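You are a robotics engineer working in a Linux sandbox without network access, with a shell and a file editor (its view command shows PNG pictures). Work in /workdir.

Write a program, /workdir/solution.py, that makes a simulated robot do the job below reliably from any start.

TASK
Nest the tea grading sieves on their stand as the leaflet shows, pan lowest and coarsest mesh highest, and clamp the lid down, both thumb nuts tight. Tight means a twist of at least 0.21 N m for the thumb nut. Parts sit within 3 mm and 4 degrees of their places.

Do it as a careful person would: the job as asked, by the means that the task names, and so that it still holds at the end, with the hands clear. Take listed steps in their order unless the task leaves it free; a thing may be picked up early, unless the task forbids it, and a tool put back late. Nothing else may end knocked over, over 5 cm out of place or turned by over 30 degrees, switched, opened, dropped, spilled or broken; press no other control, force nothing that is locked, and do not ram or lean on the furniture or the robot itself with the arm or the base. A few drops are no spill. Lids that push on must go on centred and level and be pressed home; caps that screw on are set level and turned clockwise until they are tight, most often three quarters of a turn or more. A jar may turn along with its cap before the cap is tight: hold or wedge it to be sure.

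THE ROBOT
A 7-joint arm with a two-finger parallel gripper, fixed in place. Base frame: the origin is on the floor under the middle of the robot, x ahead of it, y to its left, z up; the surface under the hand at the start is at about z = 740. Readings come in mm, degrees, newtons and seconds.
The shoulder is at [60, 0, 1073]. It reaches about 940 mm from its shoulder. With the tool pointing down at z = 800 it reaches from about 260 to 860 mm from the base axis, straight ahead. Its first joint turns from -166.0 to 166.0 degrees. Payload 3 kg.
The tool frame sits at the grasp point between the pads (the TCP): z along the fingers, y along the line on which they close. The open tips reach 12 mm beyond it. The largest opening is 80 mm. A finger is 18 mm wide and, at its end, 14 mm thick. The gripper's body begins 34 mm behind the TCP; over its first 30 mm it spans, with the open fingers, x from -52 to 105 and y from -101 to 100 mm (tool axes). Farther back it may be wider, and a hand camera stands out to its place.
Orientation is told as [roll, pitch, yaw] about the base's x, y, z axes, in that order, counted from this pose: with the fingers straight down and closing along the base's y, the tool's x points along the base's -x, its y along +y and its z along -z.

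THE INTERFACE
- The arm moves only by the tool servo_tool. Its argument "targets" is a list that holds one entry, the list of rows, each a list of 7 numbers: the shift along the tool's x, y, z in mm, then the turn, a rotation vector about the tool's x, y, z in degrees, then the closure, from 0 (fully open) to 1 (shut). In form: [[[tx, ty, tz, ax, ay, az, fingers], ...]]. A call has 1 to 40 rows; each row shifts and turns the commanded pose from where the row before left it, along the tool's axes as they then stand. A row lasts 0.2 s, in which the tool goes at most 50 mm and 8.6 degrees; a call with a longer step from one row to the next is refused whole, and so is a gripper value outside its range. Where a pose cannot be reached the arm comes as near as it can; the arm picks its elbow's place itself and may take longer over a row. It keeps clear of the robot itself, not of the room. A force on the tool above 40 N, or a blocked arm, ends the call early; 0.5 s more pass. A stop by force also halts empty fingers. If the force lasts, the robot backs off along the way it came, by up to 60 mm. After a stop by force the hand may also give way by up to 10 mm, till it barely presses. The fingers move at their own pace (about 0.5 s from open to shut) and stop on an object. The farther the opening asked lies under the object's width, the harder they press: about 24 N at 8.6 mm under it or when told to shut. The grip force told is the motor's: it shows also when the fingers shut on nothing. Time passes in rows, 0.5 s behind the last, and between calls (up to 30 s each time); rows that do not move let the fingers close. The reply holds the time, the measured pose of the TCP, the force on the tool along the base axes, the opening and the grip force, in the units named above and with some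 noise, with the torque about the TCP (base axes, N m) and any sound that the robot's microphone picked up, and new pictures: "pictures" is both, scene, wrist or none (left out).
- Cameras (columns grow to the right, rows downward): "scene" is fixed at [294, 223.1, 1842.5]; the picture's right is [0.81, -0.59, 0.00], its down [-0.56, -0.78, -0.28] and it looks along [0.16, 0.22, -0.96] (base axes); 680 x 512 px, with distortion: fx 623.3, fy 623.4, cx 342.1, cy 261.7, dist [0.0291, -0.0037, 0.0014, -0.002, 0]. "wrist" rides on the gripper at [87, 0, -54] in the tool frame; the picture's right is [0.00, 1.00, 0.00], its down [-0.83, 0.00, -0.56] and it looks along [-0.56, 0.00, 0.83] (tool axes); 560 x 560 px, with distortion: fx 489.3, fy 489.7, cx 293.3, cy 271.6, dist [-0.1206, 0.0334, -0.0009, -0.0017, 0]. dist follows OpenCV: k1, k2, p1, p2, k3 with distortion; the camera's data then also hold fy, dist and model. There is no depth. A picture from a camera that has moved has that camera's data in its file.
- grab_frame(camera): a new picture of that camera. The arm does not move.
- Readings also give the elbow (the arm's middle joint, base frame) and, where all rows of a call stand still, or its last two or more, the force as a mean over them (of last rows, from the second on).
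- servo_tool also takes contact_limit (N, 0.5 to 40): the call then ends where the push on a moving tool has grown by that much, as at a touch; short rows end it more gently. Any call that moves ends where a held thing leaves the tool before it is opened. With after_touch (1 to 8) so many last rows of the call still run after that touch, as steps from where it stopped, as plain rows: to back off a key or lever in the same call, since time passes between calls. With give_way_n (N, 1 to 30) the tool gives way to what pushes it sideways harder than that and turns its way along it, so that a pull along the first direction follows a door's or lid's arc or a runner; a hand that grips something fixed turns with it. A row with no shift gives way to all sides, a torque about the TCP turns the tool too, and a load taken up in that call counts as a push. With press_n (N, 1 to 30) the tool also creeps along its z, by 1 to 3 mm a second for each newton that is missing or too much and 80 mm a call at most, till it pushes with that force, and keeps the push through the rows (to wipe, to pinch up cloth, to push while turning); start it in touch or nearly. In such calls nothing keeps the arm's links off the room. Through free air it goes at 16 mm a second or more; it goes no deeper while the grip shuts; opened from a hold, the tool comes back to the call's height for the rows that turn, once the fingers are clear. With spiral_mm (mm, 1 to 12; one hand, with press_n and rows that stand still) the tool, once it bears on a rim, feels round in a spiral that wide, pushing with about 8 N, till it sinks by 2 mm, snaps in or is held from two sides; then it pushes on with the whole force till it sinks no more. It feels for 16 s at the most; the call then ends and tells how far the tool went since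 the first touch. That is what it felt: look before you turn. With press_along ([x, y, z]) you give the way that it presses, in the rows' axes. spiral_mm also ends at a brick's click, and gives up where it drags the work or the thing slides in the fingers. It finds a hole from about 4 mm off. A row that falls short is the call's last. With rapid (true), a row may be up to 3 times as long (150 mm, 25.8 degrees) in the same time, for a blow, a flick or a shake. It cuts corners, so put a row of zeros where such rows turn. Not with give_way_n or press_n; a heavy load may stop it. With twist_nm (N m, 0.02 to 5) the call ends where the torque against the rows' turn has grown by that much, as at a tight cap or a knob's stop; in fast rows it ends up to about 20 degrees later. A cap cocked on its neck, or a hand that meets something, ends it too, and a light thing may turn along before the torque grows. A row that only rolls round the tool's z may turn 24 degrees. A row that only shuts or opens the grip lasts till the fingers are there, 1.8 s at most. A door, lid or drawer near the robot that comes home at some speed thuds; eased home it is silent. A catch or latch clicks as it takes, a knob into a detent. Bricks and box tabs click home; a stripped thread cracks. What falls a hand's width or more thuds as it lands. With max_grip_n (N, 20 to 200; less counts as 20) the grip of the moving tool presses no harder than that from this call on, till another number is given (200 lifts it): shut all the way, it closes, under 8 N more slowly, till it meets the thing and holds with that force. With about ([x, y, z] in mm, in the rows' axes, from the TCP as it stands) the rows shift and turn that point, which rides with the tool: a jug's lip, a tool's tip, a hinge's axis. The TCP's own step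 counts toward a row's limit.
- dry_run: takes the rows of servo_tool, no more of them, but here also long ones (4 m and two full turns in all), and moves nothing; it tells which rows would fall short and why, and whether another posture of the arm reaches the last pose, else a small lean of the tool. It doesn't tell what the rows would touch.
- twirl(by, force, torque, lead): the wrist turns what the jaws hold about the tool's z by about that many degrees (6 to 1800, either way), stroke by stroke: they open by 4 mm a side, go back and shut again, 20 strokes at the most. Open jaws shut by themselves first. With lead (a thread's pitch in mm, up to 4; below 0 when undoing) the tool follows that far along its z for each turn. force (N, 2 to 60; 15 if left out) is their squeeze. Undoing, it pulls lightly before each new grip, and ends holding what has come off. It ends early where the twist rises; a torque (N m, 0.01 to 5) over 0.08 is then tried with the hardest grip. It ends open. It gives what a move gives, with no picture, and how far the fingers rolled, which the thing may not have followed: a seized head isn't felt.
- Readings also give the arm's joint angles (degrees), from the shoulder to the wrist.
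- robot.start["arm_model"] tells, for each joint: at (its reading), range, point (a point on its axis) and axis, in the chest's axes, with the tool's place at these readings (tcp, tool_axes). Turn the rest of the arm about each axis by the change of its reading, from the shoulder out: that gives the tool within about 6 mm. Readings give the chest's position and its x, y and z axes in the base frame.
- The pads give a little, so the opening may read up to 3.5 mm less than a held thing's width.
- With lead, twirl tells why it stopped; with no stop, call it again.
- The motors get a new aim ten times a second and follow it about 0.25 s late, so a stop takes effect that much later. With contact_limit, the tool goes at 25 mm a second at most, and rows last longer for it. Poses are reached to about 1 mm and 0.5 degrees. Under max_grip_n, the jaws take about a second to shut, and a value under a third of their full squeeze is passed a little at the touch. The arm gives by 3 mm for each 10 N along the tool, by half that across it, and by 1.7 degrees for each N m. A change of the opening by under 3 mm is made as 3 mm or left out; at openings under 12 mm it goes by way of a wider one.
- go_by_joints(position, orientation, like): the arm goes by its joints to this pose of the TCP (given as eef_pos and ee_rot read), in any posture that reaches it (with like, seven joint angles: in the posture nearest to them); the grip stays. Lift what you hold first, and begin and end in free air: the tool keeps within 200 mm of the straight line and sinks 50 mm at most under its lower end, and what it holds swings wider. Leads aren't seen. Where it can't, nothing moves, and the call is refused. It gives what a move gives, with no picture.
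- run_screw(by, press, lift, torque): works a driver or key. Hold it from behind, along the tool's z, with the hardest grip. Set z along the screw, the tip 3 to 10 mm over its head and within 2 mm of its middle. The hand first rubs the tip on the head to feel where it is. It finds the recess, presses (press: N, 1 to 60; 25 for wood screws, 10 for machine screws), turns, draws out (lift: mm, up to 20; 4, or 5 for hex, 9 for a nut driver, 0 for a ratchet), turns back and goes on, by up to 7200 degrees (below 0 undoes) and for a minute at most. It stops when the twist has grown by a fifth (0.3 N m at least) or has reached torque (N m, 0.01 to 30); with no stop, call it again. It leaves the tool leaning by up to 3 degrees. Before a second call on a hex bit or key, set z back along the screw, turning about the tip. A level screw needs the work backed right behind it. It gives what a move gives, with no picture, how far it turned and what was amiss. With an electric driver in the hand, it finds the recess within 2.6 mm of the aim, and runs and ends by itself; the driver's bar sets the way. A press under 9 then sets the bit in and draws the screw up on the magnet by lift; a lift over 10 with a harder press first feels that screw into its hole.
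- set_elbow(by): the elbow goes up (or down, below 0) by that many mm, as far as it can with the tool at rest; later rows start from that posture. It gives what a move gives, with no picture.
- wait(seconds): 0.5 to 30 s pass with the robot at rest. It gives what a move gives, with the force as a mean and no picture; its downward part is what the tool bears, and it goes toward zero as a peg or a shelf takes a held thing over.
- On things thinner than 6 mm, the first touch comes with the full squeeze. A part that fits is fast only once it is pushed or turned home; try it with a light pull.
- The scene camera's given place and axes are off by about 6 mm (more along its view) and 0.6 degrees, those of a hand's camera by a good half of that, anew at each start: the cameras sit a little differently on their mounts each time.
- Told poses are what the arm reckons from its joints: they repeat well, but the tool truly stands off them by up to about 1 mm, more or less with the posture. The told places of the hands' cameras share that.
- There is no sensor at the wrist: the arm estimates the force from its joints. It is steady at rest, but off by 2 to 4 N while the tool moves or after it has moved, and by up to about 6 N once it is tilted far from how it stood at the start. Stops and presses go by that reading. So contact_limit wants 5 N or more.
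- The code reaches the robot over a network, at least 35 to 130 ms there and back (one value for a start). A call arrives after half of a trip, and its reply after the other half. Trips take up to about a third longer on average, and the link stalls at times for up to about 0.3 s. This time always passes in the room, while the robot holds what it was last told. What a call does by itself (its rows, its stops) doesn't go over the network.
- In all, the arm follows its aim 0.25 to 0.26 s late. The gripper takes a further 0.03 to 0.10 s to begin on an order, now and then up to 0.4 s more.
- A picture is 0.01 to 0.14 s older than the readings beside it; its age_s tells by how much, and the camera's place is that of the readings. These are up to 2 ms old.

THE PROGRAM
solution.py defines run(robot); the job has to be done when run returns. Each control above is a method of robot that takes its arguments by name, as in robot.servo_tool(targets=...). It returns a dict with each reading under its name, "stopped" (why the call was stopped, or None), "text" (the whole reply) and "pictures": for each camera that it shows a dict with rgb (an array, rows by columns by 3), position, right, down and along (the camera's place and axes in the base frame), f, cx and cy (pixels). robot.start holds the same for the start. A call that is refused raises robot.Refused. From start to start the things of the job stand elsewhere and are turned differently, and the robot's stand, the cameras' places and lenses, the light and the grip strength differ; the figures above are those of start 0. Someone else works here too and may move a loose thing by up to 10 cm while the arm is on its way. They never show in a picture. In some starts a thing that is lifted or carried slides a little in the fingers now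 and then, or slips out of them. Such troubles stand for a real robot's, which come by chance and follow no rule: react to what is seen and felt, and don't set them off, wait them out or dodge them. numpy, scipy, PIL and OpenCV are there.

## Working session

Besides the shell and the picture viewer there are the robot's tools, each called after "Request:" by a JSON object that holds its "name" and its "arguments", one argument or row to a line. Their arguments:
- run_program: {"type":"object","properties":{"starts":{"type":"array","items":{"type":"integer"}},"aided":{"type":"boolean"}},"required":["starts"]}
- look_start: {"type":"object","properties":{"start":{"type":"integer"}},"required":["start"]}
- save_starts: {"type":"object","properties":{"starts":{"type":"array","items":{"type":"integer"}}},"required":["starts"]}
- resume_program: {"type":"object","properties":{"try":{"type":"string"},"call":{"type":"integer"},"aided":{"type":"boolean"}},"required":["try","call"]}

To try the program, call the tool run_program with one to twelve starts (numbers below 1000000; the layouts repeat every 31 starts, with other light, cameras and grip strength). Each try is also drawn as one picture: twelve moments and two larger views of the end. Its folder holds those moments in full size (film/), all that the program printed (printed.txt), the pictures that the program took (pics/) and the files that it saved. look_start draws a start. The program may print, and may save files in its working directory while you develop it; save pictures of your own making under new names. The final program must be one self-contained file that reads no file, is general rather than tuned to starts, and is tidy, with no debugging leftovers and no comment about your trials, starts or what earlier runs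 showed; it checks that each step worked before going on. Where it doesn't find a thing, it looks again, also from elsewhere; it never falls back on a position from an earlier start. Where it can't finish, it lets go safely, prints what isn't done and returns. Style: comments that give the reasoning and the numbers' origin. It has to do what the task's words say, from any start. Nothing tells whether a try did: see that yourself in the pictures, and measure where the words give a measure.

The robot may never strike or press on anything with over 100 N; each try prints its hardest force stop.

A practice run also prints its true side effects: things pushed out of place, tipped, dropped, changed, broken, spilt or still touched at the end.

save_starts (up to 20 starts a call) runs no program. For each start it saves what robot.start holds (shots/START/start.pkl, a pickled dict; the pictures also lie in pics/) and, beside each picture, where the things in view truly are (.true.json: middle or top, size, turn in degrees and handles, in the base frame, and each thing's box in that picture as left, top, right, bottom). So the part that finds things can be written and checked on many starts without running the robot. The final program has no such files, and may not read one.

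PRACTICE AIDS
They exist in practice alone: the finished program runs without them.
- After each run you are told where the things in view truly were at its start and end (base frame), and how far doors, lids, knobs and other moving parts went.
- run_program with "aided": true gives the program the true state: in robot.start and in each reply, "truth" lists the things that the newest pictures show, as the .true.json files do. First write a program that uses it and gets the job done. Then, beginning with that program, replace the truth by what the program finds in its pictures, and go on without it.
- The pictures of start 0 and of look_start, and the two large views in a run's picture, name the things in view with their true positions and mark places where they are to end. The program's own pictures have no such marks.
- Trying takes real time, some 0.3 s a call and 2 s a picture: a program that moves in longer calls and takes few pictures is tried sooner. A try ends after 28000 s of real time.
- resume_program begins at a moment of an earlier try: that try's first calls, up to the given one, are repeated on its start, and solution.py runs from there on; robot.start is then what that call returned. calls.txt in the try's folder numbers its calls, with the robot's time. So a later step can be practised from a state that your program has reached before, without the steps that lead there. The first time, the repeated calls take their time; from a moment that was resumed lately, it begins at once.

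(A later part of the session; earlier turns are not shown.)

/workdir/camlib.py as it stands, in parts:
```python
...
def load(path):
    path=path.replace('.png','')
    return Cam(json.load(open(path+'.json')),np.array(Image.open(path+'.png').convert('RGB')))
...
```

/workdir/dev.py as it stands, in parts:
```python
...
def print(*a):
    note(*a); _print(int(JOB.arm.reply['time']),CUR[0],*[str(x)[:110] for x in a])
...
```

Request:
{"name": "run_program", "arguments": {
  "starts": [120,121,122,123,124,125,126,127,128,129,130,131],
  "aided": true
}}

```text
start 120: the program ran to its end; ended at 867 s after 388 calls; force stops 0; side effects: none; picture: runs/031_start120/film.png
truly, at the start (base frame, mm): sieve stand middle [510.0, 572.0, 849.0], turned -46.0 degrees; brass pan middle [847.0, 399.0, 756.0], turned 82.0 degrees; blue sieve middle [392.0, 733.0, 756.0], turned -39.0 degrees; green sieve middle [575.0, 350.0, 756.0], turned -154.0 degrees; yellow sieve middle [269.0, 840.0, 756.0], turned -16.0 degrees; orange sieve middle [666.0, 460.0, 756.0], turned -38.0 degrees; red sieve middle [294.0, 638.0, 756.0], turned -61.0 degrees; sieve lid middle [167.0, 729.0, 753.0], turned -36.0 degrees; clamp bar middle [403.0, 471.0, 758.0], turned -67.0 degrees; thumb nut middle [469.0, 255.0, 748.0], turned -147.0 degrees; thumb nut middle [627.0, 172.0, 748.0], turned -35.0 degrees
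truly, at the end (base frame, mm): sieve stand middle [509.0, 571.0, 849.0], turned -46.0 degrees; brass pan middle [510.0, 571.0, 772.0], turned 110.0 degrees; blue sieve middle [510.0, 571.0, 796.0], turned -55.0 degrees; green sieve middle [510.0, 572.0, 820.0], turned -134.0 degrees; yellow sieve middle [509.0, 572.0, 844.0], turned -42.0 degrees; orange sieve middle [509.0, 572.0, 868.0], turned -24.0 degrees; red sieve middle [508.0, 571.0, 892.0], turned -77.0 degrees; sieve lid middle [508.0, 570.0, 913.0], turned -67.0 degrees; clamp bar middle [509.0, 571.0, 933.0], turned -47.0 degrees; thumb nut middle [565.0, 513.0, 946.0], turned -146.0 degrees; thumb nut middle [454.0, 629.0, 946.0], turned -9.0 degrees; leaflet middle [716.0, 711.0, 873.0], turned -57.0 degrees; bar rest middle [403.0, 471.0, 746.0], turned -67.0 degrees
75 pan Trouble: the pan has moved
866 nut The sieves are nested, the lid is clamped and both nuts are tight.

start 121: the program ran to its end; ended at 987 s after 441 calls; force stops 0; side effects: none; picture: runs/031_start121/film.png
truly, at the start (base frame, mm): sieve stand middle [629.0, -53.0, 849.0], turned -107.0 degrees; brass pan middle [734.0, -426.0, 756.0], turned -56.0 degrees; blue sieve middle [683.0, 138.0, 756.0], turned -88.0 degrees; green sieve middle [504.0, -246.0, 756.0], turned -90.0 degrees; yellow sieve middle [835.0, 268.0, 756.0], turned -122.0 degrees; orange sieve middle [684.0, -269.0, 756.0], turned -82.0 degrees; red sieve middle [527.0, 150.0, 756.0], turned -86.0 degrees; sieve lid middle [555.0, 290.0, 753.0], turned -5.0 degrees; clamp bar middle [437.0, -84.0, 758.0], turned -117.0 degrees; thumb nut middle [514.0, -412.0, 748.0], turned -72.0 degrees; thumb nut middle [608.0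, -405.0, 748.0], turned -155.0 degrees
truly, at the end (base frame, mm): sieve stand middle [627.0, -52.0, 849.0], turned -107.0 degrees; brass pan middle [626.0, -52.0, 772.0], turned -43.0 degrees; blue sieve middle [627.0, -52.0, 796.0], turned -104.0 degrees; green sieve middle [627.0, -52.0, 820.0], turned -71.0 degrees; yellow sieve middle [627.0, -51.0, 844.0], turned -144.0 degrees; orange sieve middle [627.0, -52.0, 868.0], turned -143.0 degrees; red sieve middle [626.0, -51.0, 892.0], turned -110.0 degrees; sieve lid middle [626.0, -52.0, 913.0], turned -43.0 degrees; clamp bar middle [627.0, -51.0, 933.0], turned 73.0 degrees; thumb nut middle [650.0, 25.0, 946.0], turned -31.0 degrees; thumb nut middle [604.0, -129.0, 946.0], turned -135.0 degrees; leaflet middle [889.0, -80.0, 873.0], turned -80.0 degrees; bar rest middle [437.0, -84.0, 746.0], turned -117.0 degrees
83 pan Trouble: the pan has moved
397 nut Trouble: stopped in row 4: the held thing left the tool; the commanded pose is now the measured one
469 nut Trouble: stopped in row 14: the held thing left the tool; the commanded pose is now the measured one
532 nut spiral
987 nut The sieves are nested, the lid is clamped and both nuts are tight.

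start 122: the program ran to its end; ended at 902 s after 386 calls; force stops 0; side effects: none; picture: runs/031_start122/film.png
truly, at the start (base frame, mm): sieve stand middle [672.0, 110.0, 849.0], turned -93.0 degrees; brass pan middle [661.0, -319.0, 756.0], turned 115.0 degrees; blue sieve middle [703.0, 313.0, 756.0], turned -97.0 degrees; green sieve middle [557.0, -90.0, 756.0], turned -94.0 degrees; yellow sieve middle [644.0, 507.0, 756.0], turned 99.0 degrees; orange sieve middle [727.0, -121.0, 756.0], turned 19.0 degrees; red sieve middle [565.0, 342.0, 756.0], turned -86.0 degrees; sieve lid middle [395.0, 330.0, 753.0], turned -58.0 degrees; clamp bar middle [486.0, 127.0, 758.0], turned -85.0 degrees; thumb nut middle [410.0, -95.0, 748.0], turned 16.0 degrees; thumb nut middle [445.0, -17.0, 748.0], turned -96.0 degrees; bar rest middle [486.0, 127.0, 746.0], turned -85.0 degrees
truly, at the end (base frame, mm): sieve stand middle [672.0, 110.0, 849.0], turned -93.0 degrees; brass pan middle [672.0, 111.0, 772.0], turned 157.0 degrees; blue sieve middle [672.0, 111.0, 796.0], turned -109.0 degrees; green sieve middle [672.0, 112.0, 820.0], turned -82.0 degrees; yellow sieve middle [672.0, 112.0, 844.0], turned 60.0 degrees; orange sieve middle [672.0, 111.0, 868.0], turned 42.0 degrees; red sieve middle [672.0, 112.0, 892.0], turned -115.0 degrees; sieve lid middle [673.0, 111.0, 913.0], turned -91.0 degrees; clamp bar middle [672.0, 110.0, 933.0], turned -93.0 degrees; thumb nut middle [676.0, 190.0, 946.0], turned 29.0 degrees; thumb nut middle [668.0, 30.0, 946.0], turned -99.0 degrees; leaflet middle [928.0, 171.0, 873.0], turned -94.0 degrees; bar rest middle [486.0, 127.0, 746.0], turned -85.0 degrees
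78 pan Trouble: the pan has moved
901 nut The sieves are nested, the lid is clamped and both nuts are tight.

start 123: the program ran to its end; ended at 944 s after 393 calls; force stops 0; side effects: none; picture: runs/031_start123/film.png
truly, at the start (base frame, mm): sieve stand middle [637.0, 149.0, 849.0], turned -82.0 degrees; brass pan middle [724.0, -269.0, 756.0], turned 170.0 degrees; blue sieve middle [627.0, 348.0, 756.0], turned -83.0 degrees; green sieve middle [458.0, -154.0, 756.0], turned -65.0 degrees; yellow sieve middle [752.0, 535.0, 756.0], turned -75.0 degrees; orange sieve middle [661.0, -99.0, 756.0], turned -61.0 degrees; red sieve middle [347.0, 251.0, 756.0], turned -67.0 degrees; sieve lid middle [456.0, 486.0, 753.0], turned 151.0 degrees; clamp bar middle [485.0, 216.0, 758.0], turned -97.0 degrees; thumb nut middle [408.0, 16.0, 748.0], turned -88.0 degrees; thumb nut middle [578.0, -334.0, 748.0], turned -34.0 degrees; bar rest middle [485.0, 216.0, 746.0], turned -97.0 degrees; leaflet middle [893.0, 109.0, 873.0], turned -89.0 degrees
truly, at the end (base frame, mm): sieve stand middle [635.0, 149.0, 849.0], turned -82.0 degrees; brass pan middle [636.0, 149.0, 772.0], turned -151.0 degrees; blue sieve middle [636.0, 149.0, 796.0], turned -99.0 degrees; sieve lid middle [635.0, 149.0, 913.0], turned 114.0 degrees; clamp bar middle [635.0, 150.0, 933.0], turned -82.0 degrees; thumb nut middle [624.0, 228.0, 946.0], turned 6.0 degrees; bar rest middle [485.0, 216.0, 746.0], turned -97.0 degrees; leaflet middle [893.0, 109.0, 873.0], turned -89.0 degrees
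943 nut The sieves are nested, the lid is clamped and both nuts are tight.

start 124: the program ran to its end; ended at 851 s after 353 calls; force stops 0; side effects: none; picture: runs/031_start124/film.png
truly, at the start (base frame, mm): sieve stand middle [555.0, 557.0, 849.0], turned -55.0 degrees; brass pan middle [698.0, 124.0, 756.0], turned -1.0 degrees; blue sieve middle [430.0, 699.0, 756.0], turned -45.0 degrees; green sieve middle [605.0, 341.0, 756.0], turned 38.0 degrees; yellow sieve middle [350.0, 815.0, 756.0], turned -129.0 degrees; orange sieve middle [706.0, 424.0, 756.0], turned -42.0 degrees; red sieve middle [262.0, 567.0, 756.0], turned 159.0 degrees; sieve lid middle [129.0, 684.0, 753.0], turned -35.0 degrees; clamp bar middle [432.0, 460.0, 758.0], turned -41.0 degrees; thumb nut middle [640.0, 219.0, 748.0], turned -59.0 degrees; thumb nut middle [503.0, 259.0, 748.0], turned 97.0 degrees; bar rest middle [432.0, 460.0, 746.0], turned -41.0 degrees
truly, at the end (base frame, mm): sieve stand middle [554.0, 557.0, 849.0], turned -55.0 degrees; brass pan middle [555.0, 557.0, 772.0], turned 29.0 degrees; blue sieve middle [556.0, 557.0, 796.0], turned -54.0 degrees; green sieve middle [556.0, 556.0, 820.0], turned 58.0 degrees; yellow sieve middle [555.0, 557.0, 844.0], turned -158.0 degrees; orange sieve middle [555.0, 557.0, 868.0], turned -32.0 degrees; red sieve middle [554.0, 558.0, 892.0], turned 135.0 degrees; sieve lid middle [555.0, 557.0, 913.0], turned -70.0 degrees; clamp bar middle [555.0, 558.0, 933.0], turned -55.0 degrees; thumb nut middle [509.0, 623.0, 946.0], turned -38.0 degrees; thumb nut middle [600.0, 491.0, 946.0], turned 96.0 degrees; leaflet middle [806.0, 634.0, 873.0], turned -37.0 degrees
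851 nut The sieves are nested, the lid is clamped and both nuts are tight.

start 125: the program ran to its end; ended at 905 s after 380 calls; force stops 0; side effects: none; picture: runs/031_start125/film.png
truly, at the start (base frame, mm): sieve stand middle [687.0, 39.0, 849.0], turned -88.0 degrees; brass pan middle [882.0, -224.0, 756.0], turned -106.0 degrees; blue sieve middle [747.0, 275.0, 756.0], turned -110.0 degrees; green sieve middle [571.0, -153.0, 756.0], turned -88.0 degrees; yellow sieve middle [728.0, 501.0, 756.0], turned 173.0 degrees; orange sieve middle [737.0, -188.0, 756.0], turned -72.0 degrees; red sieve middle [580.0, 236.0, 756.0], turned -90.0 degrees; sieve lid middle [578.0, 378.0, 753.0], turned -160.0 degrees; clamp bar middle [545.0, 54.0, 758.0], turned -98.0 degrees; thumb nut middle [521.0, -388.0, 748.0], turned 171.0 degrees; thumb nut middle [564.0, -276.0, 748.0], turned 27.0 degrees
truly, at the end (base frame, mm): sieve stand middle [687.0, 38.0, 849.0], turned -88.0 degrees; brass pan middle [688.0, 39.0, 772.0], turned -90.0 degrees; blue sieve middle [688.0, 38.0, 796.0], turned -129.0 degrees; green sieve middle [688.0, 38.0, 820.0], turned -66.0 degrees; yellow sieve middle [688.0, 38.0, 844.0], turned 140.0 degrees; orange sieve middle [689.0, 38.0, 868.0], turned -55.0 degrees; red sieve middle [688.0, 38.0, 892.0], turned -113.0 degrees; sieve lid middle [688.0, 38.0, 913.0], turned 166.0 degrees; clamp bar middle [688.0, 38.0, 933.0], turned -89.0 degrees; thumb nut middle [685.0, 118.0, 946.0], turned -153.0 degrees; thumb nut middle [690.0, -42.0, 946.0], turned 46.0 degrees; bar rest middle [545.0, 54.0, 746.0], turned -98.0 degrees; leaflet middle [956.0, 116.0, 873.0], turned -86.0 degrees
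904 nut The sieves are nested, the lid is clamped and both nuts are tight.

start 126: the program ran to its end; ended at 912 s after 387 calls; force stops 0; side effects: none; picture: runs/031_start126/film.png
truly, at the start (base frame, mm): sieve stand middle [571.0, -452.0, 849.0], turned -126.0 degrees; brass pan middle [421.0, -663.0, 756.0], turned 50.0 degrees; blue sieve middle [765.0, -376.0, 756.0], turned 132.0 degrees; green sieve middle [413.0, -230.0, 756.0], turned -25.0 degrees; yellow sieve middle [775.0, -143.0, 756.0], turned 63.0 degrees; orange sieve middle [210.0, -606.0, 756.0], turned 86.0 degrees; red sieve middle [660.0, -248.0, 756.0], turned -132.0 degrees; sieve lid middle [592.0, -62.0, 753.0], turned -101.0 degrees; clamp bar middle [480.0, -352.0, 758.0], turned -138.0 degrees; thumb nut middle [362.0, -389.0, 748.0], turned 169.0 degrees; thumb nut middle [383.0, -461.0, 748.0], turned 44.0 degrees; bar rest middle [480.0, -352.0, 746.0], turned -138.0 degrees
truly, at the end (base frame, mm): sieve stand middle [571.0, -452.0, 849.0], turned -126.0 degrees; brass pan middle [571.0, -452.0, 772.0], turned 69.0 degrees; blue sieve middle [571.0, -451.0, 796.0], turned 121.0 degrees; green sieve middle [572.0, -451.0, 820.0], turned -31.0 degrees; yellow sieve middle [572.0, -452.0, 844.0], turned 32.0 degrees; orange sieve middle [572.0, -452.0, 868.0], turned 120.0 degrees; red sieve middle [572.0, -451.0, 892.0], turned -152.0 degrees; sieve lid middle [571.0, -452.0, 913.0], turned -137.0 degrees; clamp bar middle [571.0, -451.0, 933.0], turned -126.0 degrees; thumb nut middle [618.0, -387.0, 946.0], turned 178.0 degrees; thumb nut middle [524.0, -516.0, 946.0], turned 40.0 degrees; bar rest middle [480.0, -353.0, 746.0],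 turned -139.0 degrees; leaflet middle [783.0, -628.0, 873.0], turned -138.0 degrees
55 bar Trouble: stopped in row 4: the held thing left the tool; the commanded pose is now the measured one
912 nut The sieves are nested, the lid is clamped and both nuts are tight.

start 127: the program ran to its end; ended at 896 s after 372 calls; force stops 0; side effects: none; picture: runs/031_start127/film.png
truly, at the start (base frame, mm): sieve stand middle [455.0, 538.0, 849.0], turned -49.0 degrees; brass pan middle [773.0, 370.0, 756.0], turned -59.0 degrees; blue sieve middle [341.0, 700.0, 756.0], turned -42.0 degrees; green sieve middle [343.0, 300.0, 756.0], turned -160.0 degrees; yellow sieve middle [156.0, 801.0, 756.0], turned -86.0 degrees; orange sieve middle [578.0, 358.0, 756.0], turned -34.0 degrees; red sieve middle [263.0, 602.0, 756.0], turned -45.0 degrees; sieve lid middle [109.0, 633.0, 753.0], turned 147.0 degrees; clamp bar middle [384.0, 441.0, 758.0], turned -52.0 degrees; thumb nut middle [676.0, 275.0, 748.0], turned 43.0 degrees; thumb nut middle [531.0, 228.0, 748.0], turned 104.0 degrees; bar rest middle [384.0, 441.0, 746.0], turned -52.0 degrees
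truly, at the end (base frame, mm): sieve stand middle [455.0, 538.0, 849.0], turned -49.0 degrees; brass pan middle [454.0, 539.0, 772.0], turned -33.0 degrees; blue sieve middle [454.0, 539.0, 796.0], turned -26.0 degrees; green sieve middle [454.0, 539.0, 820.0], turned -160.0 degrees; yellow sieve middle [454.0, 539.0, 844.0], turned -121.0 degrees; orange sieve middle [454.0, 539.0, 868.0], turned -19.0 degrees; red sieve middle [455.0, 539.0, 892.0], turned -65.0 degrees; sieve lid middle [455.0, 539.0, 913.0], turned 113.0 degrees; clamp bar middle [455.0, 539.0, 933.0], turned -49.0 degrees; thumb nut middle [402.0, 598.0, 946.0], turned 71.0 degrees; thumb nut middle [507.0, 478.0, 946.0], turned 114.0 degrees; leaflet middle [578.0, 785.0, 873.0], turned -36.0 degrees; bar rest middle [384.0, 441.0, 746.0], turned -52.0 degrees
433 nut Trouble: stopped in row 4: the held thing left the tool; the commanded pose is now the measured one
896 nut The sieves are nested, the lid is clamped and both nuts are tight.

start 128: the program ran to its end; ended at 942 s after 387 calls; force stops 0; side effects: none; picture: runs/031_start128/film.png
truly, at the start (base frame, mm): sieve stand middle [566.0, -424.0, 849.0], turned -135.0 degrees; brass pan middle [343.0, -644.0, 756.0], turned 79.0 degrees; blue sieve middle [755.0, -313.0, 756.0], turned -129.0 degrees; green sieve middle [281.0, -477.0, 756.0], turned 61.0 degrees; yellow sieve middle [841.0, -135.0, 756.0], turned 66.0 degrees; orange sieve middle [491.0, -591.0, 756.0], turned -135.0 degrees; red sieve middle [597.0, -177.0, 756.0], turned -147.0 degrees; sieve lid middle [677.0, -1.0, 753.0], turned 148.0 degrees; clamp bar middle [459.0, -335.0, 758.0], turned -144.0 degrees; thumb nut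 middle [153.0, -492.0, 748.0], turned 142.0 degrees; thumb nut middle [360.0, -288.0, 748.0], turned -144.0 degrees; bar rest middle [459.0, -335.0, 746.0], turned -144.0 degrees
truly, at the end (base frame, mm): sieve stand middle [565.0, -424.0, 849.0], turned -135.0 degrees; brass pan middle [566.0, -425.0, 772.0], turned 104.0 degrees; blue sieve middle [566.0, -425.0, 796.0], turned -144.0 degrees; green sieve middle [566.0, -425.0, 820.0], turned 85.0 degrees; yellow sieve middle [565.0, -424.0, 844.0], turned 36.0 degrees; orange sieve middle [566.0, -424.0, 868.0], turned -120.0 degrees; red sieve middle [565.0, -424.0, 892.0], turned -167.0 degrees; sieve lid middle [566.0, -424.0, 913.0], turned 108.0 degrees; clamp bar middle [565.0, -424.0, 933.0], turned -135.0 degrees; thumb nut middle [622.0, -367.0, 946.0], turned 175.0 degrees; thumb nut middle [509.0, -481.0, 946.0], turned -162.0 degrees; leaflet middle [724.0, -631.0, 873.0], turned -130.0 degrees
942 nut The sieves are nested, the lid is clamped and both nuts are tight.

start 129: the program ran to its end; ended at 851 s after 353 calls; force stops 0; side effects: none; picture: runs/031_start129/film.png
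truly, at the start (base frame, mm): sieve stand middle [717.0, -16.0, 849.0], turned -104.0 degrees; brass pan middle [866.0, -329.0, 756.0], turned 80.0 degrees; blue sieve middle [709.0, 217.0, 756.0], turned -93.0 degrees; green sieve middle [461.0, -230.0, 756.0], turned 164.0 degrees; yellow sieve middle [749.0, 394.0, 756.0], turned 64.0 degrees; orange sieve middle [594.0, -444.0, 756.0], turned 95.0 degrees; red sieve middle [531.0, 199.0, 756.0], turned -129.0 degrees; sieve lid middle [524.0, 373.0, 753.0], turned -74.0 degrees; clamp bar middle [579.0, -17.0, 758.0], turned -98.0 degrees; thumb nut middle [469.0, -33.0, 748.0], turned -28.0 degrees; thumb nut middle [648.0, -344.0, 748.0], turned -21.0 degrees; bar rest middle [579.0, -17.0, 746.0], turned -98.0 degrees
truly, at the end (base frame, mm): sieve stand middle [717.0, -16.0, 849.0], turned -104.0 degrees; brass pan middle [716.0, -16.0, 772.0], turned 102.0 degrees; blue sieve middle [717.0, -16.0, 796.0], turned -115.0 degrees; green sieve middle [716.0, -16.0, 820.0], turned -174.0 degrees; yellow sieve middle [715.0, -17.0, 844.0], turned 26.0 degrees; orange sieve middle [716.0, -16.0, 868.0], turned 132.0 degrees; red sieve middle [717.0, -15.0, 892.0], turned -156.0 degrees; sieve lid middle [717.0, -15.0, 913.0], turned -112.0 degrees; clamp bar middle [717.0, -16.0, 933.0], turned 76.0 degrees; thumb nut middle [698.0, -94.0, 946.0], turned -41.0 degrees; thumb nut middle [736.0, 62.0, 946.0], turned 1.0 degrees; leaflet middle [980.0, 15.0, 873.0], turned -93.0 degrees; bar rest middle [579.0, -17.0, 746.0], turned -98.0 degrees
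850 nut The sieves are nested, the lid is clamped and both nuts are tight.

start 130: the program ran to its end; ended at 905 s after 381 calls; force stops 0; side effects: none; picture: runs/031_start130/film.png
truly, at the start (base frame, mm): sieve stand middle [588.0, 52.0, 849.0], turned -87.0 degrees; brass pan middle [763.0, -316.0, 756.0], turned 77.0 degrees; blue sieve middle [640.0, 280.0, 756.0], turned 11.0 degrees; green sieve middle [296.0, -79.0, 756.0], turned 18.0 degrees; yellow sieve middle [814.0, 428.0, 756.0], turned -61.0 degrees; orange sieve middle [580.0, -158.0, 756.0], turned -101.0 degrees; red sieve middle [435.0, 262.0, 756.0], turned 179.0 degrees; sieve lid middle [519.0, 481.0, 753.0], turned -77.0 degrees; clamp bar middle [471.0, 83.0, 758.0], turned -94.0 degrees; thumb nut middle [523.0, -285.0, 748.0], turned -69.0 degrees; thumb nut middle [447.0, -115.0, 748.0], turned -155.0 degrees; bar rest middle [471.0, 83.0, 746.0], turned -94.0 degrees; leaflet middle [860.0, 109.0, 873.0], turned -93.0 degrees
truly, at the end (base frame, mm): sieve stand middle [588.0, 52.0, 849.0], turned -87.0 degrees; brass pan middle [589.0, 53.0, 772.0], turned 107.0 degrees; blue sieve middle [589.0, 52.0, 796.0], turned -11.0 degrees; green sieve middle [589.0, 51.0, 820.0], turned 151.0 degrees; yellow sieve middle [588.0, 52.0, 844.0], turned -84.0 degrees; orange sieve middle [588.0, 53.0, 868.0], turned -74.0 degrees; red sieve middle [588.0, 52.0, 892.0], turned 148.0 degrees; sieve lid middle [589.0, 52.0, 913.0], turned -118.0 degrees; clamp bar middle [588.0, 51.0, 933.0], turned -87.0 degrees; thumb nut middle [583.0, 132.0, 946.0], turned -38.0 degrees; thumb nut middle [593.0, -28.0, 946.0], turned -151.0 degrees; bar rest middle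 [471.0, 83.0, 746.0], turned -94.0 degrees; leaflet middle [860.0, 109.0, 873.0], turned -93.0 degrees
90 pan Trouble: stopped in row 6: the held thing left the tool; the commanded pose is now the measured one
904 nut The sieves are nested, the lid is clamped and both nuts are tight.

start 131: the program ran to its end; ended at 846 s after 356 calls; force stops 0; side effects: none; picture: runs/031_start131/film.png
truly, at the start (base frame, mm): sieve stand middle [571.0, -360.0, 849.0], turned -146.0 degrees; brass pan middle [214.0, -662.0, 756.0], turned -73.0 degrees; blue sieve middle [735.0, -238.0, 756.0], turned -141.0 degrees; green sieve middle [243.0, -434.0, 756.0], turned -75.0 degrees; yellow sieve middle [880.0, -122.0, 756.0], turned 34.0 degrees; orange sieve middle [443.0, -514.0, 756.0], turned -148.0 degrees; red sieve middle [588.0, -108.0, 756.0], turned -149.0 degrees; sieve lid middle [684.0, 77.0, 753.0], turned 138.0 degrees; clamp bar middle [458.0, -229.0, 758.0], turned -115.0 degrees; thumb nut middle [387.0, -361.0, 748.0], turned 168.0 degrees; thumb nut middle [301.0, -580.0, 748.0], turned -34.0 degrees; bar rest middle [458.0, -229.0, 746.0], turned -115.0 degrees
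truly, at the end (base frame, mm): sieve stand middle [571.0, -361.0, 849.0], turned -146.0 degrees; brass pan middle [571.0, -361.0, 772.0], turned -29.0 degrees; blue sieve middle [572.0, -360.0, 796.0], turned -157.0 degrees; green sieve middle [572.0, -360.0, 820.0], turned -56.0 degrees; yellow sieve middle [573.0, -359.0, 844.0], turned -7.0 degrees; orange sieve middle [572.0, -360.0, 868.0], turned -145.0 degrees; red sieve middle [572.0, -361.0, 892.0], turned 174.0 degrees; sieve lid middle [573.0, -362.0, 913.0], turned 98.0 degrees; clamp bar middle [572.0, -361.0, 933.0], turned -146.0 degrees; thumb nut middle [505.0, -406.0, 946.0], turned 159.0 degrees; thumb nut middle [637.0, -315.0, 946.0], turned -12.0 degrees; leaflet middle [682.0, -573.0, 873.0], turned -138.0 degrees; bar rest middle [458.0, -229.0, 746.0], turned -115.0 degrees
451 nut spiral
845 nut The sieves are nested, the lid is clamped and both nuts are tight.
```

```bash
cd /workdir && python t_nut.py 031; cat t_shift.py; python t_shift.py 031
```

```text
031_start120 | F720>-2 F720>-1 F372>-1 F100>0 F100>6 F100>-10 T63>70 x=14 | F720>4 F720>9 F460>0 F100>-11 F100>-10 T63>80 x=12
031_start121 | F720>0 F720>0 F356>1 F100>3 F100>-11 F100>-10 T63>91 x=10 | F720>1 F720>0 F469>0 F100>0 F100>0 F100>-40 F100>-98 T11>0 x=12
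031_start122 | F720>0 F720>0 F529>0 F100>-13 F100>-11 F100>-75 T59>1 x=11 | F720>-3 F720>2 F457>-1 F100>-8 F100>-9 T63>91 x=9
031_start123 | F720>0 F720>-1 F438>0 F100>-10 F100>-10 F100>-10 T59>23 x=10 | F720>0 F720>1 F438>1 F100>0 F100>-1 F100>-9 F100>-98 F100>-99 T43>0 x=13
031_start124 | F720>-4 F720>1 F571>1 F100>1 T84>61 x=11 | F720>-9 F720>0 F562>0 F100>0 F100>-26 T21>8 x=15
031_start125 | F720>-6 F720>0 F489>0 F100>6 F100>-1 F100>-56 T21>0 x=12 | F720>1 F720>0 F440>0 F100>0 F100>0 T63>86 x=7
031_start126 | F720>-9 F720>1 F572>-1 F100>1 F100>-29 F100>-100 T53>1 x=16 | F720>0 F720>0 F502>1 F100>1 F100>-2 T60>25 x=8
031_start127 | F720>4 F720>6 F499>1 F100>-4 F100>0 T73>25 x=11 | F720>0 F720>1 F517>0 F100>0 F100>0 T11>14 x=12
031_start128 | F720>10 F720>0 F519>0 F100>0 F100>-4 F100>-94 T1>1 x=12 | F720>0 F720>0 F429>0 F100>-7 F100>-11 F100>-10 F100>-71 T77>1 x=11
031_start129 | F720>0 F720>0 F532>0 F100>8 T63>90 x=10 | F720>-10 F720>0 F594>-1 F100>-10 T63>63 x=16
031_start130 | F720>1 F720>1 F498>2 F100>0 F100>3 T66>25 x=9 | F720>-15 F720>1 F506>-1 F100>-11 F100>-10 T63>65 x=15
031_start131 | F720>2 F720>8 F450>0 F100>0 F100>-10 T63>82 x=12 | F720>7 F720>-1 F524>0 F100>1 T63>101 x=12
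import json,numpy as np,glob,re,sys
for d in sorted(sum((glob.glob(f'runs/{p}_*') for p in sys.argv[1:]),[])):
    try: L=json.load(open(d+'/log.json'))
    except: continue
    out=[];S=None;last=None
    for e in L:
        T={t['name']:t for t in e['truth']}
        if 'sieve stand' in T: S=T['sieve stand']
        if 'sieve lid' not in T or T['sieve lid']['centre'][2]<900 or T['sieve lid']['centre'][2]>915: continue
        tag='L' if e['tag'].startswith('stack') else 'B' if 'bar' in e['tag'] else 'N' if 'fit_nut' in e['tag'] else 'T'
        v=np.array(T['sieve lid']['centre'][:2])-S['centre'][:2]; s=f"{v[0]:.0f},{v[1]:.0f}"
        if (tag,s)!=last: out.append(tag+s)
        last=(tag,s)
    print(d[5:],' '.join(out))
031_start120 L0,1 B0,1 N0,1 T0,1 T0,0 T0,1 T-1,1 T-1,0 T0,0 T-1,0 T-1,-1
031_start121 L0,0 B0,0 N0,0 T0,0 N0,0 T0,0 N0,0 T0,0 T1,0 T0,0 T1,0 T0,0 T-1,0
031_start122 L0,1 B0,1 N0,1 T0,1 T1,1
031_start123 L0,0 B0,0 N0,0 T0,0 T-1,0 T0,0 T-1,0 T0,0 T-1,0 T0,0
031_start124 L0,1 B0,1 N0,1 T0,1 T0,0 T0,1 T0,0 T1,0 T1,1 T1,0
031_start125 L1,-1 B1,-1 N1,-1 N0,-1 T0,-1 T1,-1 T1,0
031_start126 L1,0 B1,0 N1,0 T1,0 T0,0
031_start127 L-2,0 B-2,0 N-2,0 T-2,0 N-2,0 T-2,0 T-1,0 T-1,1 T0,1
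031_start128 L0,0 B0,0 N0,0 T0,0 T1,0
031_start129 L1,1 B1,1 N1,1 N0,1 T0,1
031_start130 L1,0 B1,0 N1,0 T1,0 T1,-1 T1,0
031_start131 L1,-1 B1,-1 N1,-1 T1,-1 T1,0 T2,-1
```

```bash
cd /workdir && cat > t_st.py <<'E'
import json,numpy as np,glob,re,sys
for d in sorted(sum((glob.glob(f'runs/{p}_*') for p in sys.argv[1:]),[])):
    try: L=json.load(open(d+'/log.json'))
    except: continue
    out=[];S0=None;last=(0,0,0)
    for e in L:
        T={t['name']:t for t in e['truth']}
        if 'sieve stand' not in T: continue
        s=np.array([*T['sieve stand']['centre'][:2],T['sieve stand']['yaw']])
        if S0 is None: S0=s
        v=tuple((s-S0).astype(int).tolist())
        if v!=last: out.append(f"{e['time']:.0f} {e['tag'].split('/')[0][:5]}:{v[0]},{v[1]},{v[2]}")
        last=v
    print(d[5:],' | '.join(out))
E
python t_st.py 031 025 020; grep "twirl\|locate" runs/031_start121/detail.txt | tail -32 | cut -c1-250
```

```text
020_start62 
020_start63 634 tight:0,-1,0 | 750 tight:0,0,0 | 835 tight:0,-1,0
020_start64 651 tight:-1,0,-1 | 715 tight:0,0,0
020_start65 854 tight:0,1,0
020_start66 607 tight:-1,0,0
020_start67 695 tight:-1,0,0
020_start68 488 fit_n:0,0,1 | 593 tight:0,-1,1 | 647 tight:0,-1,0 | 703 tight:-1,-1,0
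020_start69 
020_start70 
020_start71 415 fit_n:1,0,0 | 502 fit_n:0,0,-1 | 567 tight:0,0,0
020_start87 404 fit_n:0,-1,0 | 444 fit_n:0,0,0 | 506 tight:0,-1,0
020_start89 473 fit_n:0,1,0 | 725 tight:0,1,1 | 782 tight:0,1,0 | 883 tight:0,0,0
025_start101 675 tight:0,-1,0 | 933 tight:-1,-1,0
025_start102 
025_start110 830 tight:0,-1,0 | 919 tight:0,-1,-1
025_start72 614 tight:-1,-1,-1 | 826 tight:-1,-1,0
025_start73 621 tight:0,-1,0 | 730 tight:0,0,0
025_start74 814 tight:0,1,0
025_start75 590 tight:-1,0,0 | 643 tight:-1,-1,0 | 740 tight:-1,0,0
025_start76 649 tight:0,-1,0
025_start77 375 fit_n:0,-1,0 | 433 fit_n:0,0,0 | 588 tight:-1,-1,0 | 714 tight:-1,0,0
025_start91 
025_start92 
025_start93 643 tight:0,-1,0 | 706 tight:-1,-1,0
031_start120 625 tight:0,-1,0 | 815 tight:-1,-1,0
031_start121 596 tight:-1,0,0 | 724 tight:-2,0,0 | 746 tight:-2,0,-1 | 807 tight:-2,0,0 | 899 tight:-2,1,0
031_start122 
031_start123 587 tight:-1,0,0 | 923 tight:-2,0,0
031_start124 704 tight:-1,0,0
031_start125 459 fit_n:1,0,0 | 632 tight:0,0,0 | 672 tight:0,-1,0
031_start126 
031_start127 
031_start128 662 tight:-1,0,0
031_start129 
031_start130 
031_start131 603 tight:0,-1,0
  543.9   locate nut True 0.82 [ 604.9 -128.9  945.4] tilt 0.6 in stand [ -0.1 -79.7 205.4] ERR [-1.   0.2 -0.1] truetilt 0
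  596.3   twirl 720 False [ 605.8 -129.   958.7] tilt 0.8 [720.0, 6, [-11.5, 10.5, -1.8, 122.5, 0.4, 47.8, -44.5], None] squeeze 24.7
  596.3   locate nut True 0.82 [ 604.7 -128.6  942.7] tilt 0.4 in stand [ -0.4 -79.5 202.7] ERR [-0.3  0.5  0.2] truetilt 0
  647.9   twirl 720 False [ 604.6 -129.2  956.9] tilt 0.6 [720.0, 6, [-11.0, 10.0, -2.4, 124.0, 0.6, 45.5, -45.1], None] squeeze 24.7
  647.9   locate nut True 0.72 [ 604.2 -128.7  939.8] tilt 0.3 in stand [ -0.8 -79.7 199.8] ERR [-0.7  0.3 -0.7] truetilt 0
  681.8   twirl 356 False [ 604.7 -129.1  955.2] tilt 0.4 [356.0, 4, [-11.1, 10.4, -2.2, 123.4, 0.2, 46.5, -47.9], None] squeeze 24.7
  681.8   locate nut True 0.74 [ 604.1 -128.4  938.8] tilt 0.0 in stand [ -1.  -79.5 198.8] ERR [0.1 0.6 0.3] truetilt 0
  696.7   twirl 100 False [ 604.  -129.4  954.6] tilt 0.2 [100.0, 2, [-2.5, 10.6, -11.0, 123.6, 2.8, 46.1, 53.0], None] squeeze 24.7
  696.7   locate nut True 0.78 [ 604.  -128.8  938.3] tilt 0.2 in stand [ -1.1 -79.9 198.3] ERR [-0.   0.2 -0.2] truetilt 0
  710.9   twirl 100 False [ 604.1 -129.1  954.1] tilt 0.4 [100.0, 2, [-2.5, 10.5, -11.0, 123.8, 3.0, 45.7, 53.2], None] squeeze 24.7
  710.9   locate nut True 0.74 [ 603.6 -128.7  937.9] tilt 0.4 in stand [ -1.4 -80.  197.9] ERR [-0.4  0.2 -0.6] truetilt 0
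  724.5   twirl 100 False [ 603.4 -128.5  953.3] tilt 0.1 [100.0, 2, [-2.5, 10.6, -11.1, 123.7, 2.9, 46.1, 53.3], None] squeeze 24.7
  724.5   locate nut True 0.78 [ 603.1 -128.8  937.8] tilt 0.3 in stand [ -1.9 -80.2 197.8] ERR [-0.8  0.2  0.3] truetilt 0
  745.7   twirl 100 True [ 603.4 -129.5  952.8] tilt 0.2 [63.0, 3, [-2.7, 10.6, -10.9, 123.8, 2.9, 45.8, 52.4], 'the twist at the wrist rose to the torque asked for'] squeeze 24.7
  745.7   locate nut True 0.77 [ 602.9 -128.8  937.6] tilt 0.1 in stand [ -2.1 -80.2 197.6] ERR [-0.1  0.2  0.1] truetilt 0
  753.8   locate nut True 0.88 [650.8  24.  945.1] tilt 0.4 in stand [ -0.2  79.9 205.1] ERR [-0.2  0.  -0.4] truetilt 0
  807.4   twirl 720 False [651.4  23.8 957.9] tilt 0.6 [720.0, 6, [-1.4, 14.9, 4.0, 116.5, -2.2, 48.5, -43.3], None] squeeze 24.7
  807.4   locate nut True 0.86 [650.4  24.2 942.7] tilt 0.4 in stand [ -0.7  79.9 202.7] ERR [-0.6  0.2  0.2] truetilt 0
  861.6   twirl 720 False [650.8  23.7 956.8] tilt 1.0 [720.0, 6, [-3.4, 14.8, 5.7, 117.1, -0.8, 47.6, -44.4], None] squeeze 24.7
  861.6   locate nut True 0.84 [650.3  24.1 940.2] tilt 0.1 in stand [ -0.7  79.8 200.2] ERR [-0.7  0.1 -0.3] truetilt 0
  898.8   twirl 469 False [650.6  23.4 954.8] tilt 0.1 [469.0, 4, [8.7, 15.3, -6.6, 116.7, 2.3, 48.1, 62.9], None] squeeze 24.7
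  898.8   locate nut True 0.81 [650.1  24.2 938.8] tilt 0.2 in stand [ -0.9  79.9 198.8] ERR [-0.9  0.2  0.3] truetilt 0
  912.6   twirl 100 False [649.9  24.1 954.9] tilt 0.3 [100.0, 2, [7.5, 15.2, -5.3, 116.8, 2.3, 48.2, 53.6], None] squeeze 24.7
  912.6   locate nut True 0.81 [649.9  24.4 938.2] tilt 0.2 in stand [ -1.2  80.  198.2] ERR [-1.1  0.5 -0.3] truetilt 0
  924.9   twirl 100 False [650.3  24.5 954.4] tilt 0.2 [100.0, 2, [7.6, 15.2, -5.4, 116.8, 1.6, 48.1, 53.8], None] squeeze 24.7
  924.9   locate nut True 0.84 [649.8  24.5 937.8] tilt 0.1 in stand [ -1.3  80.1 197.8] ERR [-0.2  0.5  0.3] truetilt 0
  947.0   twirl 100 False [650.6  23.9 954.5] tilt 0.4 [100.0, 3, [4.1, 15.0, -1.8, 117.1, 0.4, 47.5, 24.0], None] squeeze 24.7
  947.0   locate nut True 0.82 [649.7  24.6 937.5] tilt 0.1 in stand [ -1.4  80.1 197.5] ERR [-0.3  0.6  0. ] truetilt 0
  969.7   twirl 100 False [650.5  24.6 953.6] tilt 0.2 [100.0, 3, [7.3, 15.1, -5.2, 117.0, 1.9, 47.7, 53.1], None] squeeze 24.7
  969.7   locate nut True 0.81 [649.8  24.9 937.7] tilt 0.0 in stand [ -1.4  80.4 197.7] ERR [-0.2  0.9  0.2] truetilt 0
  985.3   twirl 100 True [650.5  24.6 953.6] tilt 0.1 [11.0, 2, [-2.2, 15.2, 4.8, 116.9, -1.6, 47.8, -31.9], 'the twist at the wrist rose to the torque asked for'] squeeze 24.7
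  985.3   locate nut True 0.81 [649.6  25.2 937.3] tilt 0.1 in stand [ -1.7  80.7 197.3] ERR [-0.4  0.2 -0.2] truetilt 0
```

```bash
cd /workdir && ls runs | grep -v "^0[0-1][0-9]_start[3-5]" | tr '\n' ' '; for r in 021 022 023 024; do echo "== $r"; cut -c1-170 runs/${r}_start62/printed.txt | head -24; done; grep -h "twirl.*True" runs/031_start125/detail.txt runs/031_start126/detail.txt | cut -c1-220
```

```text
002_start1 004_start1 005_start9 006_start9 007_start1 008_start9 009_start9 010_start9 017_start79 020_start62 020_start63 020_start64 020_start65 020_start66 020_start67 020_start68 020_start69 020_start70 020_start71 020_start87 020_start89 021_start62 022_start62 023_start62 024_start62 025_start101 025_start102 025_start110 025_start72 025_start73 025_start74 025_start75 025_start76 025_start77 025_start91 025_start92 025_start93 026_start92 027_start92 028_start92 029_start102 030_start102 031_start120 031_start121 031_start122 031_start123 031_start124 031_start125 031_start126 031_start127 031_start128 031_start129 031_start130 031_start131 == 021
['chest position: [-0.1, -0.1, 1072.8]', 'chest axes: [[1.0, 0.0, 0.0], [0.0, 1.0, 0.0], [0.0, 0.0, 1.0]]', 'fingers rolled: 690.0', 'strokes: 5'] None
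rest [0.04, 0.05, 0.03] nut 331.0
0 hand 2.9 Mz 0.03 w 29.4 nut -26.0
1 hand 6.0 Mz 0.04 w 29.4 nut -23.0
2 hand 8.8 Mz 0.06 w 29.4 nut -20.0
3 hand 11.7 Mz -0.04 w 29.4 nut -18.0
4 hand 14.8 Mz -0.06 w 29.4 nut -14.0
5 hand 17.9 Mz -0.1 w 29.4 nut -11.0
6 hand 20.9 Mz 0.04 w 29.4 nut -8.0
7 hand 24.1 Mz 0.0 w 29.4 nut -5.0
8 hand 26.9 Mz -0.04 w 29.4 nut -2.0
9 hand 29.9 Mz 0.13 w 29.4 nut 0.0
10 hand 32.8 Mz 0.17 w 29.4 nut 3.0
11 hand 35.5 Mz 0.24 w 29.4 nut 6.0
12 hand 38.5 Mz 0.25 w 29.4 nut 8.0
13 hand 40.8 Mz 0.13 w 29.7 nut 9.0
14 hand 41.0 Mz 0.07 w 29.7 nut 9.0
15 hand 41.1 Mz 0.07 w 29.7 nut 9.0
16 hand 41.1 Mz 0.01 w 29.7 nut 9.0
17 hand 41.1 Mz 0.04 w 29.7 nut 9.0
18 hand 41.1 Mz 0.0 w 29.7 nut 9.0
19 hand 41.1 Mz 0.03 w 29.7 nut 9.0
20 hand 41.1 Mz 0.0 w 29.7 nut 9.0
21 hand 41.1 Mz 0.02 w 29.7 nut 9.0
== 022
q [21.9, 43.1, 28.6, 77.2, -20.8, 65.0, -93.8]
720.0 5 None [43.0, 39.5, -0.8, 78.2, 0.2, 62.4, 76.2] 597.3 -15.0
200.0 4 None [72.4, 48.4, -44.0, 76.7, 34.4, 68.4, 90.0] 636.6 10.0
1.0 2 it turns too hard, or the strokes slip, at about 0.39 N m [83.2, 62.5, -67.9, 74.5, 57.0, 78.6, -58.3] 660.2 11.0
stroke 20 3 {'twist_nm': 0.15} stopped in row 2: the torque grew by the amount asked; the commanded pose is now the measured one hand 0.5 M -0.05 [0.02, 0.0, 0.13, 0.17, 
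stroke 20 3 {'twist_nm': 0.2} stopped in row 11: the torque grew by the amount asked; the commanded pose is now the measured one hand 26.2 M -0.02 [0.04, -0.01, 0.08, 0.0
stroke 20 3 {'twist_nm': 0.25} stopped in row 11: the torque grew by the amount asked; the commanded pose is now the measured one hand 25.5 M -0.06 [0.05, 0.09, -0.06, 0.
stroke 20 3 {'twist_nm': 0.3} stopped in row 10: the torque grew by the amount asked; the commanded pose is now the measured one hand 25.9 M -0.15 [-0.23, -0.11, -0.13, -
stroke 20 3 {'twist_nm': 0.3} None hand 60.0 M 0.2 [0.05, 0.01, -0.01, -0.07, -0.08] nut 11.0 open -0.03 11.0
stroke 20 3 {'twist_nm': 0.35} stopped in row 12: the torque grew by the amount asked; the commanded pose is now the measured one hand 30.8 M 0.1 [0.12, 0.25, 0.22, 0.26,
stroke 20 3 {'twist_nm': 0.35} None hand 60.0 M 0.08 [0.08, 0.04, -0.03, 0.0, -0.03] nut 12.0 open 0.12 12.0
stroke 20 3 {'twist_nm': 0.35} stopped in row 2: the torque grew by the amount asked; the commanded pose is now the measured one hand 1.6 M -0.22 [-0.09, -0.08, 0.03, 0.0
stroke 20 3 {'twist_nm': 0.4} stopped in row 12: the torque grew by the amount asked; the commanded pose is now the measured one hand 31.9 M 0.06 [0.22, 0.33, 0.27, 0.33,
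stroke 20 3 {'twist_nm': 0.4} None hand 60.0 M 0.17 [0.06, 0.0, -0.04, -0.02, -0.04] nut 13.0 open 0.07 13.0
stroke 20 3 {'twist_nm': 0.45} None hand 59.8 M -0.06 [0.16, 0.05, 0.05, 0.08, 0.01] nut 13.0 open 0.15 13.0
stroke 20 3 {'twist_nm': 0.45} stopped in row 12: the torque grew by the amount asked; the commanded pose is now the measured one hand 31.3 M 0.0 [0.2, 0.24, 0.25, 0.26, 
stroke 20 3 {} None hand 59.9 M -0.07 [-0.07, -0.16, -0.25, -0.25, -0.25] nut 14.0 open -0.17 14.0
stroke 20 3 {} None hand 60.1 M 0.08 [-0.1, -0.17, -0.16, -0.23, -0.19] nut 14.0 open -0.13 14.0
== 023
q [21.3, 42.9, 29.4, 77.5, -21.8, 64.9, -99.1]
520 25 520.0 4 None [40. 39.  4. 78. -3. 62. 51.] 29 [600.6 491.7 954.3] 160.0 [[555.0, 557.0], [554.0, 558.0]]
100 25 100.0 2 None [ 32.  40.  14.  78. -10.  62.  -5.] 7 [600.7 491.8 954.3] -100.0 [[555.0, 557.0], [555.0, 558.0]]
100 25 100.0 2 None [ 32.  40.  13.  78. -10.  63.  -5.] 8 [600.7 491.7 954. ] -12.0 [[555.0, 557.0], [555.0, 558.0]]
100 25 21.0 2 the twist at the wrist rose to the torque asked for [ 24.  42.  25.  78. -18.  64. -70.] 12 [600.4 491.7 953.8] 11.0 [[555.0, 557.0], [555.0, 558.0]]
30 25 30.0 1 None [ 24.  42.  25.  78. -18.  64. -71.] 6 [600.5 491.8 954.3] 11.0 [[555.0, 557.0], [555.0, 558.0]]
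30 25 30.0 1 None [ 24.  42.  25.  78. -18.  64. -71.] 6 [600.9 491.5 953.6] 11.0 [[555.0, 557.0], [555.0, 558.0]]
30 25 30.0 1 None [ 24.  42.  25.  78. -18.  64. -71.] 6 [600.8 491.4 954.4] 11.0 [[555.0, 557.0], [556.0, 558.0]]
30 25 30.0 1 None [ 25.  42.  24.  78. -18.  64. -71.] 6 [600.5 492.2 954. ] 11.0 [[555.0, 557.0], [556.0, 559.0]]
30 25 30.0 1 None [ 25.  42.  24.  78. -18.  64. -71.] 6 [600.5 491.8 954.2] 11.0 [[555.0, 557.0], [556.0, 559.0]]
30 60 30.0 1 None [ 25.  42.  24.  78. -18.  64. -71.] 6 [600.7 491.7 953.5] 11.0 [[555.0, 557.0], [556.0, 559.0]]
30 60 30.0 1 None [ 25.  42.  24.  78. -18.  64. -72.] 6 [600.5 491.7 954.1] 11.0 [[555.0, 557.0], [557.0, 559.0]]
30 60 30.0 1 None [ 25.  42.  24.  78. -18.  64. -71.] 6 [601.  491.7 954.2] 11.0 [[555.0, 557.0], [557.0, 559.0]]
30 60 30.0 1 None [ 25.  42.  24.  78. -18.  64. -71.] 6 [600.7 492.1 954.4] 11.0 [[555.0, 557.0], [557.0, 559.0]]
30 60 30.0 1 None [ 25.  42.  24.  78. -18.  64. -71.] 6 [600.7 491.9 954.1] 11.0 [[555.0, 557.0], [557.0, 559.0]]
== 024
q [86.8, 76.4, -86.1, 73.8, 75.9, 90.1, 119.8] [159.9, 303.1, 1142.0] [600.2 490.9 955.5]
elbow [86.8, 76.5, -86.1, 73.8, 75.9, 90.1, 119.8] [159.9, 303.1, 1142.0] [600.2 490.9 955.5] None 880.7
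elbow [86.8, 76.5, -86.1, 73.8, 75.9, 90.1, 119.8] [159.9, 303.1, 1142.0] [600.2 490.9 955.5] None 881.6
q [87.4, 84.3, -95.4, 74.7, 85.9, 96.6, 118.5] [597.5 488.5 955.4]
12.0 None | 0.35 100.0 3 None [-30.  47.] 15 13.0 [[555.0, 556.0], [555.0, 557.0]]
-8.0 None | 0.45 100.0 2 None [-5. 53.] 8 10.0 [[555.0, 556.0], [556.0, 557.0]]
-23.0 None | 0.35 48.0 2 t rose to the torque asked for [ 12. -29.] 14 10.0 [[555.0, 556.0], [556.0, 557.0]]
-36.0 None | 0.45 100.0 3 None [ 5. 32.] 17 10.0 [[555.0, 556.0], [556.0, 557.0]]
1.0 None | 0.35 2.0 2 t rose to the torque asked for [ 16. -28.] 12 9.0 [[555.0, 555.0], [556.0, 557.0]]
-11.0 None | 0.45 100.0 2 None [ 1. 55.] 8 14.0 [[555.0, 554.0], [556.0, 556.0]]
13.0 None | 0.35 12.0 2 t rose to the torque asked for [ 15. -21.] 12 13.0 [[555.0, 554.0], [556.0, 556.0]]
13.0 the grip shut on not | 0.45 21.0 2 t rose to the torque asked for [ 14. -17.] 12 20.0 [[555.0, 553.0], [558.0, 556.0]]
19.0 None | 0.35 22.0 2 t rose to the torque asked for [ 14. -16.] 12 22.0 [[555.0, 553.0], [557.0, 556.0]]
22.0 None | 0.45 100.0 4 None [ 5. 38.] 23 24.0 [[555.0, 549.0], [557.0, 552.0]]
24.0 the jaws are shut, a | 0.35 0.0 0 the grip shut on nothing [ 19. -37.] 3 25.0 [[556.0, 548.0], [560.0, 551.0]]
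25.0 the grip shut on not | 0.45 0.0 0 the grip shut on nothing [ 19. -38.] 3 25.0 [[557.0, 548.0], [561.0, 550.0]]
25.0 the grip shut on not | 0.35 0.0 0 the grip shut on nothing [ 19. -38.] 3 25.0 [[558.0, 547.0], [561.0, 549.0]]
26.0 the grip shut on not | 0.45 1.0 1 the grip shut on nothing [ 17. -31.] 15 27.0 [[560.0, 546.0], [562.0, 547.0]]
27.0 the grip shut on not | 0.35 0.0 0 the grip shut on nothing [ 19. -38.] 2 27.0 [[561.0, 546.0], [563.0, 547.0]]
27.0 the grip shut on not | 0.45 0.0 0 aws are shut, and hold nothing [ 18. -38.] 3 28.0 [[563.0, 545.0], [564.0, 546.0]]
  690.7   twirl 100 True [689.4 -41.  953.6] tilt 0.2 [21.0, 2, [-5.2, 21.2, 1.6, 107.7, -0.5, 50.7, -22.7], 'the twist at the wrist rose to the torque asked for'] squeeze 31.7
  902.4   twirl 100 True [684.6 118.3 953.1] tilt 0.1 [63.0, 3, [13.8, 22.2, -3.2, 106.4, 1.4, 51.4, 49.9], 'the twist at the wrist rose to the torque asked for'] squeeze 31.7
  709.5   twirl 100 True [ 522.1 -517.8  953.8] tilt 0.2 [53.0, 2, [-37.2, 32.8, -13.4, 90.1, 8.4, 58.1, -20.0], 'the twist at the wrist rose to the torque asked for'] squeeze 31.8
  910.2   twirl 100 True [ 617.6 -388.4  953.3] tilt 0.3 [60.0, 2, [-25.4, 30.0, -11.2, 94.5, 6.6, 56.3, -10.1], 'the twist at the wrist rose to the torque asked for'] squeeze 31.8
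```

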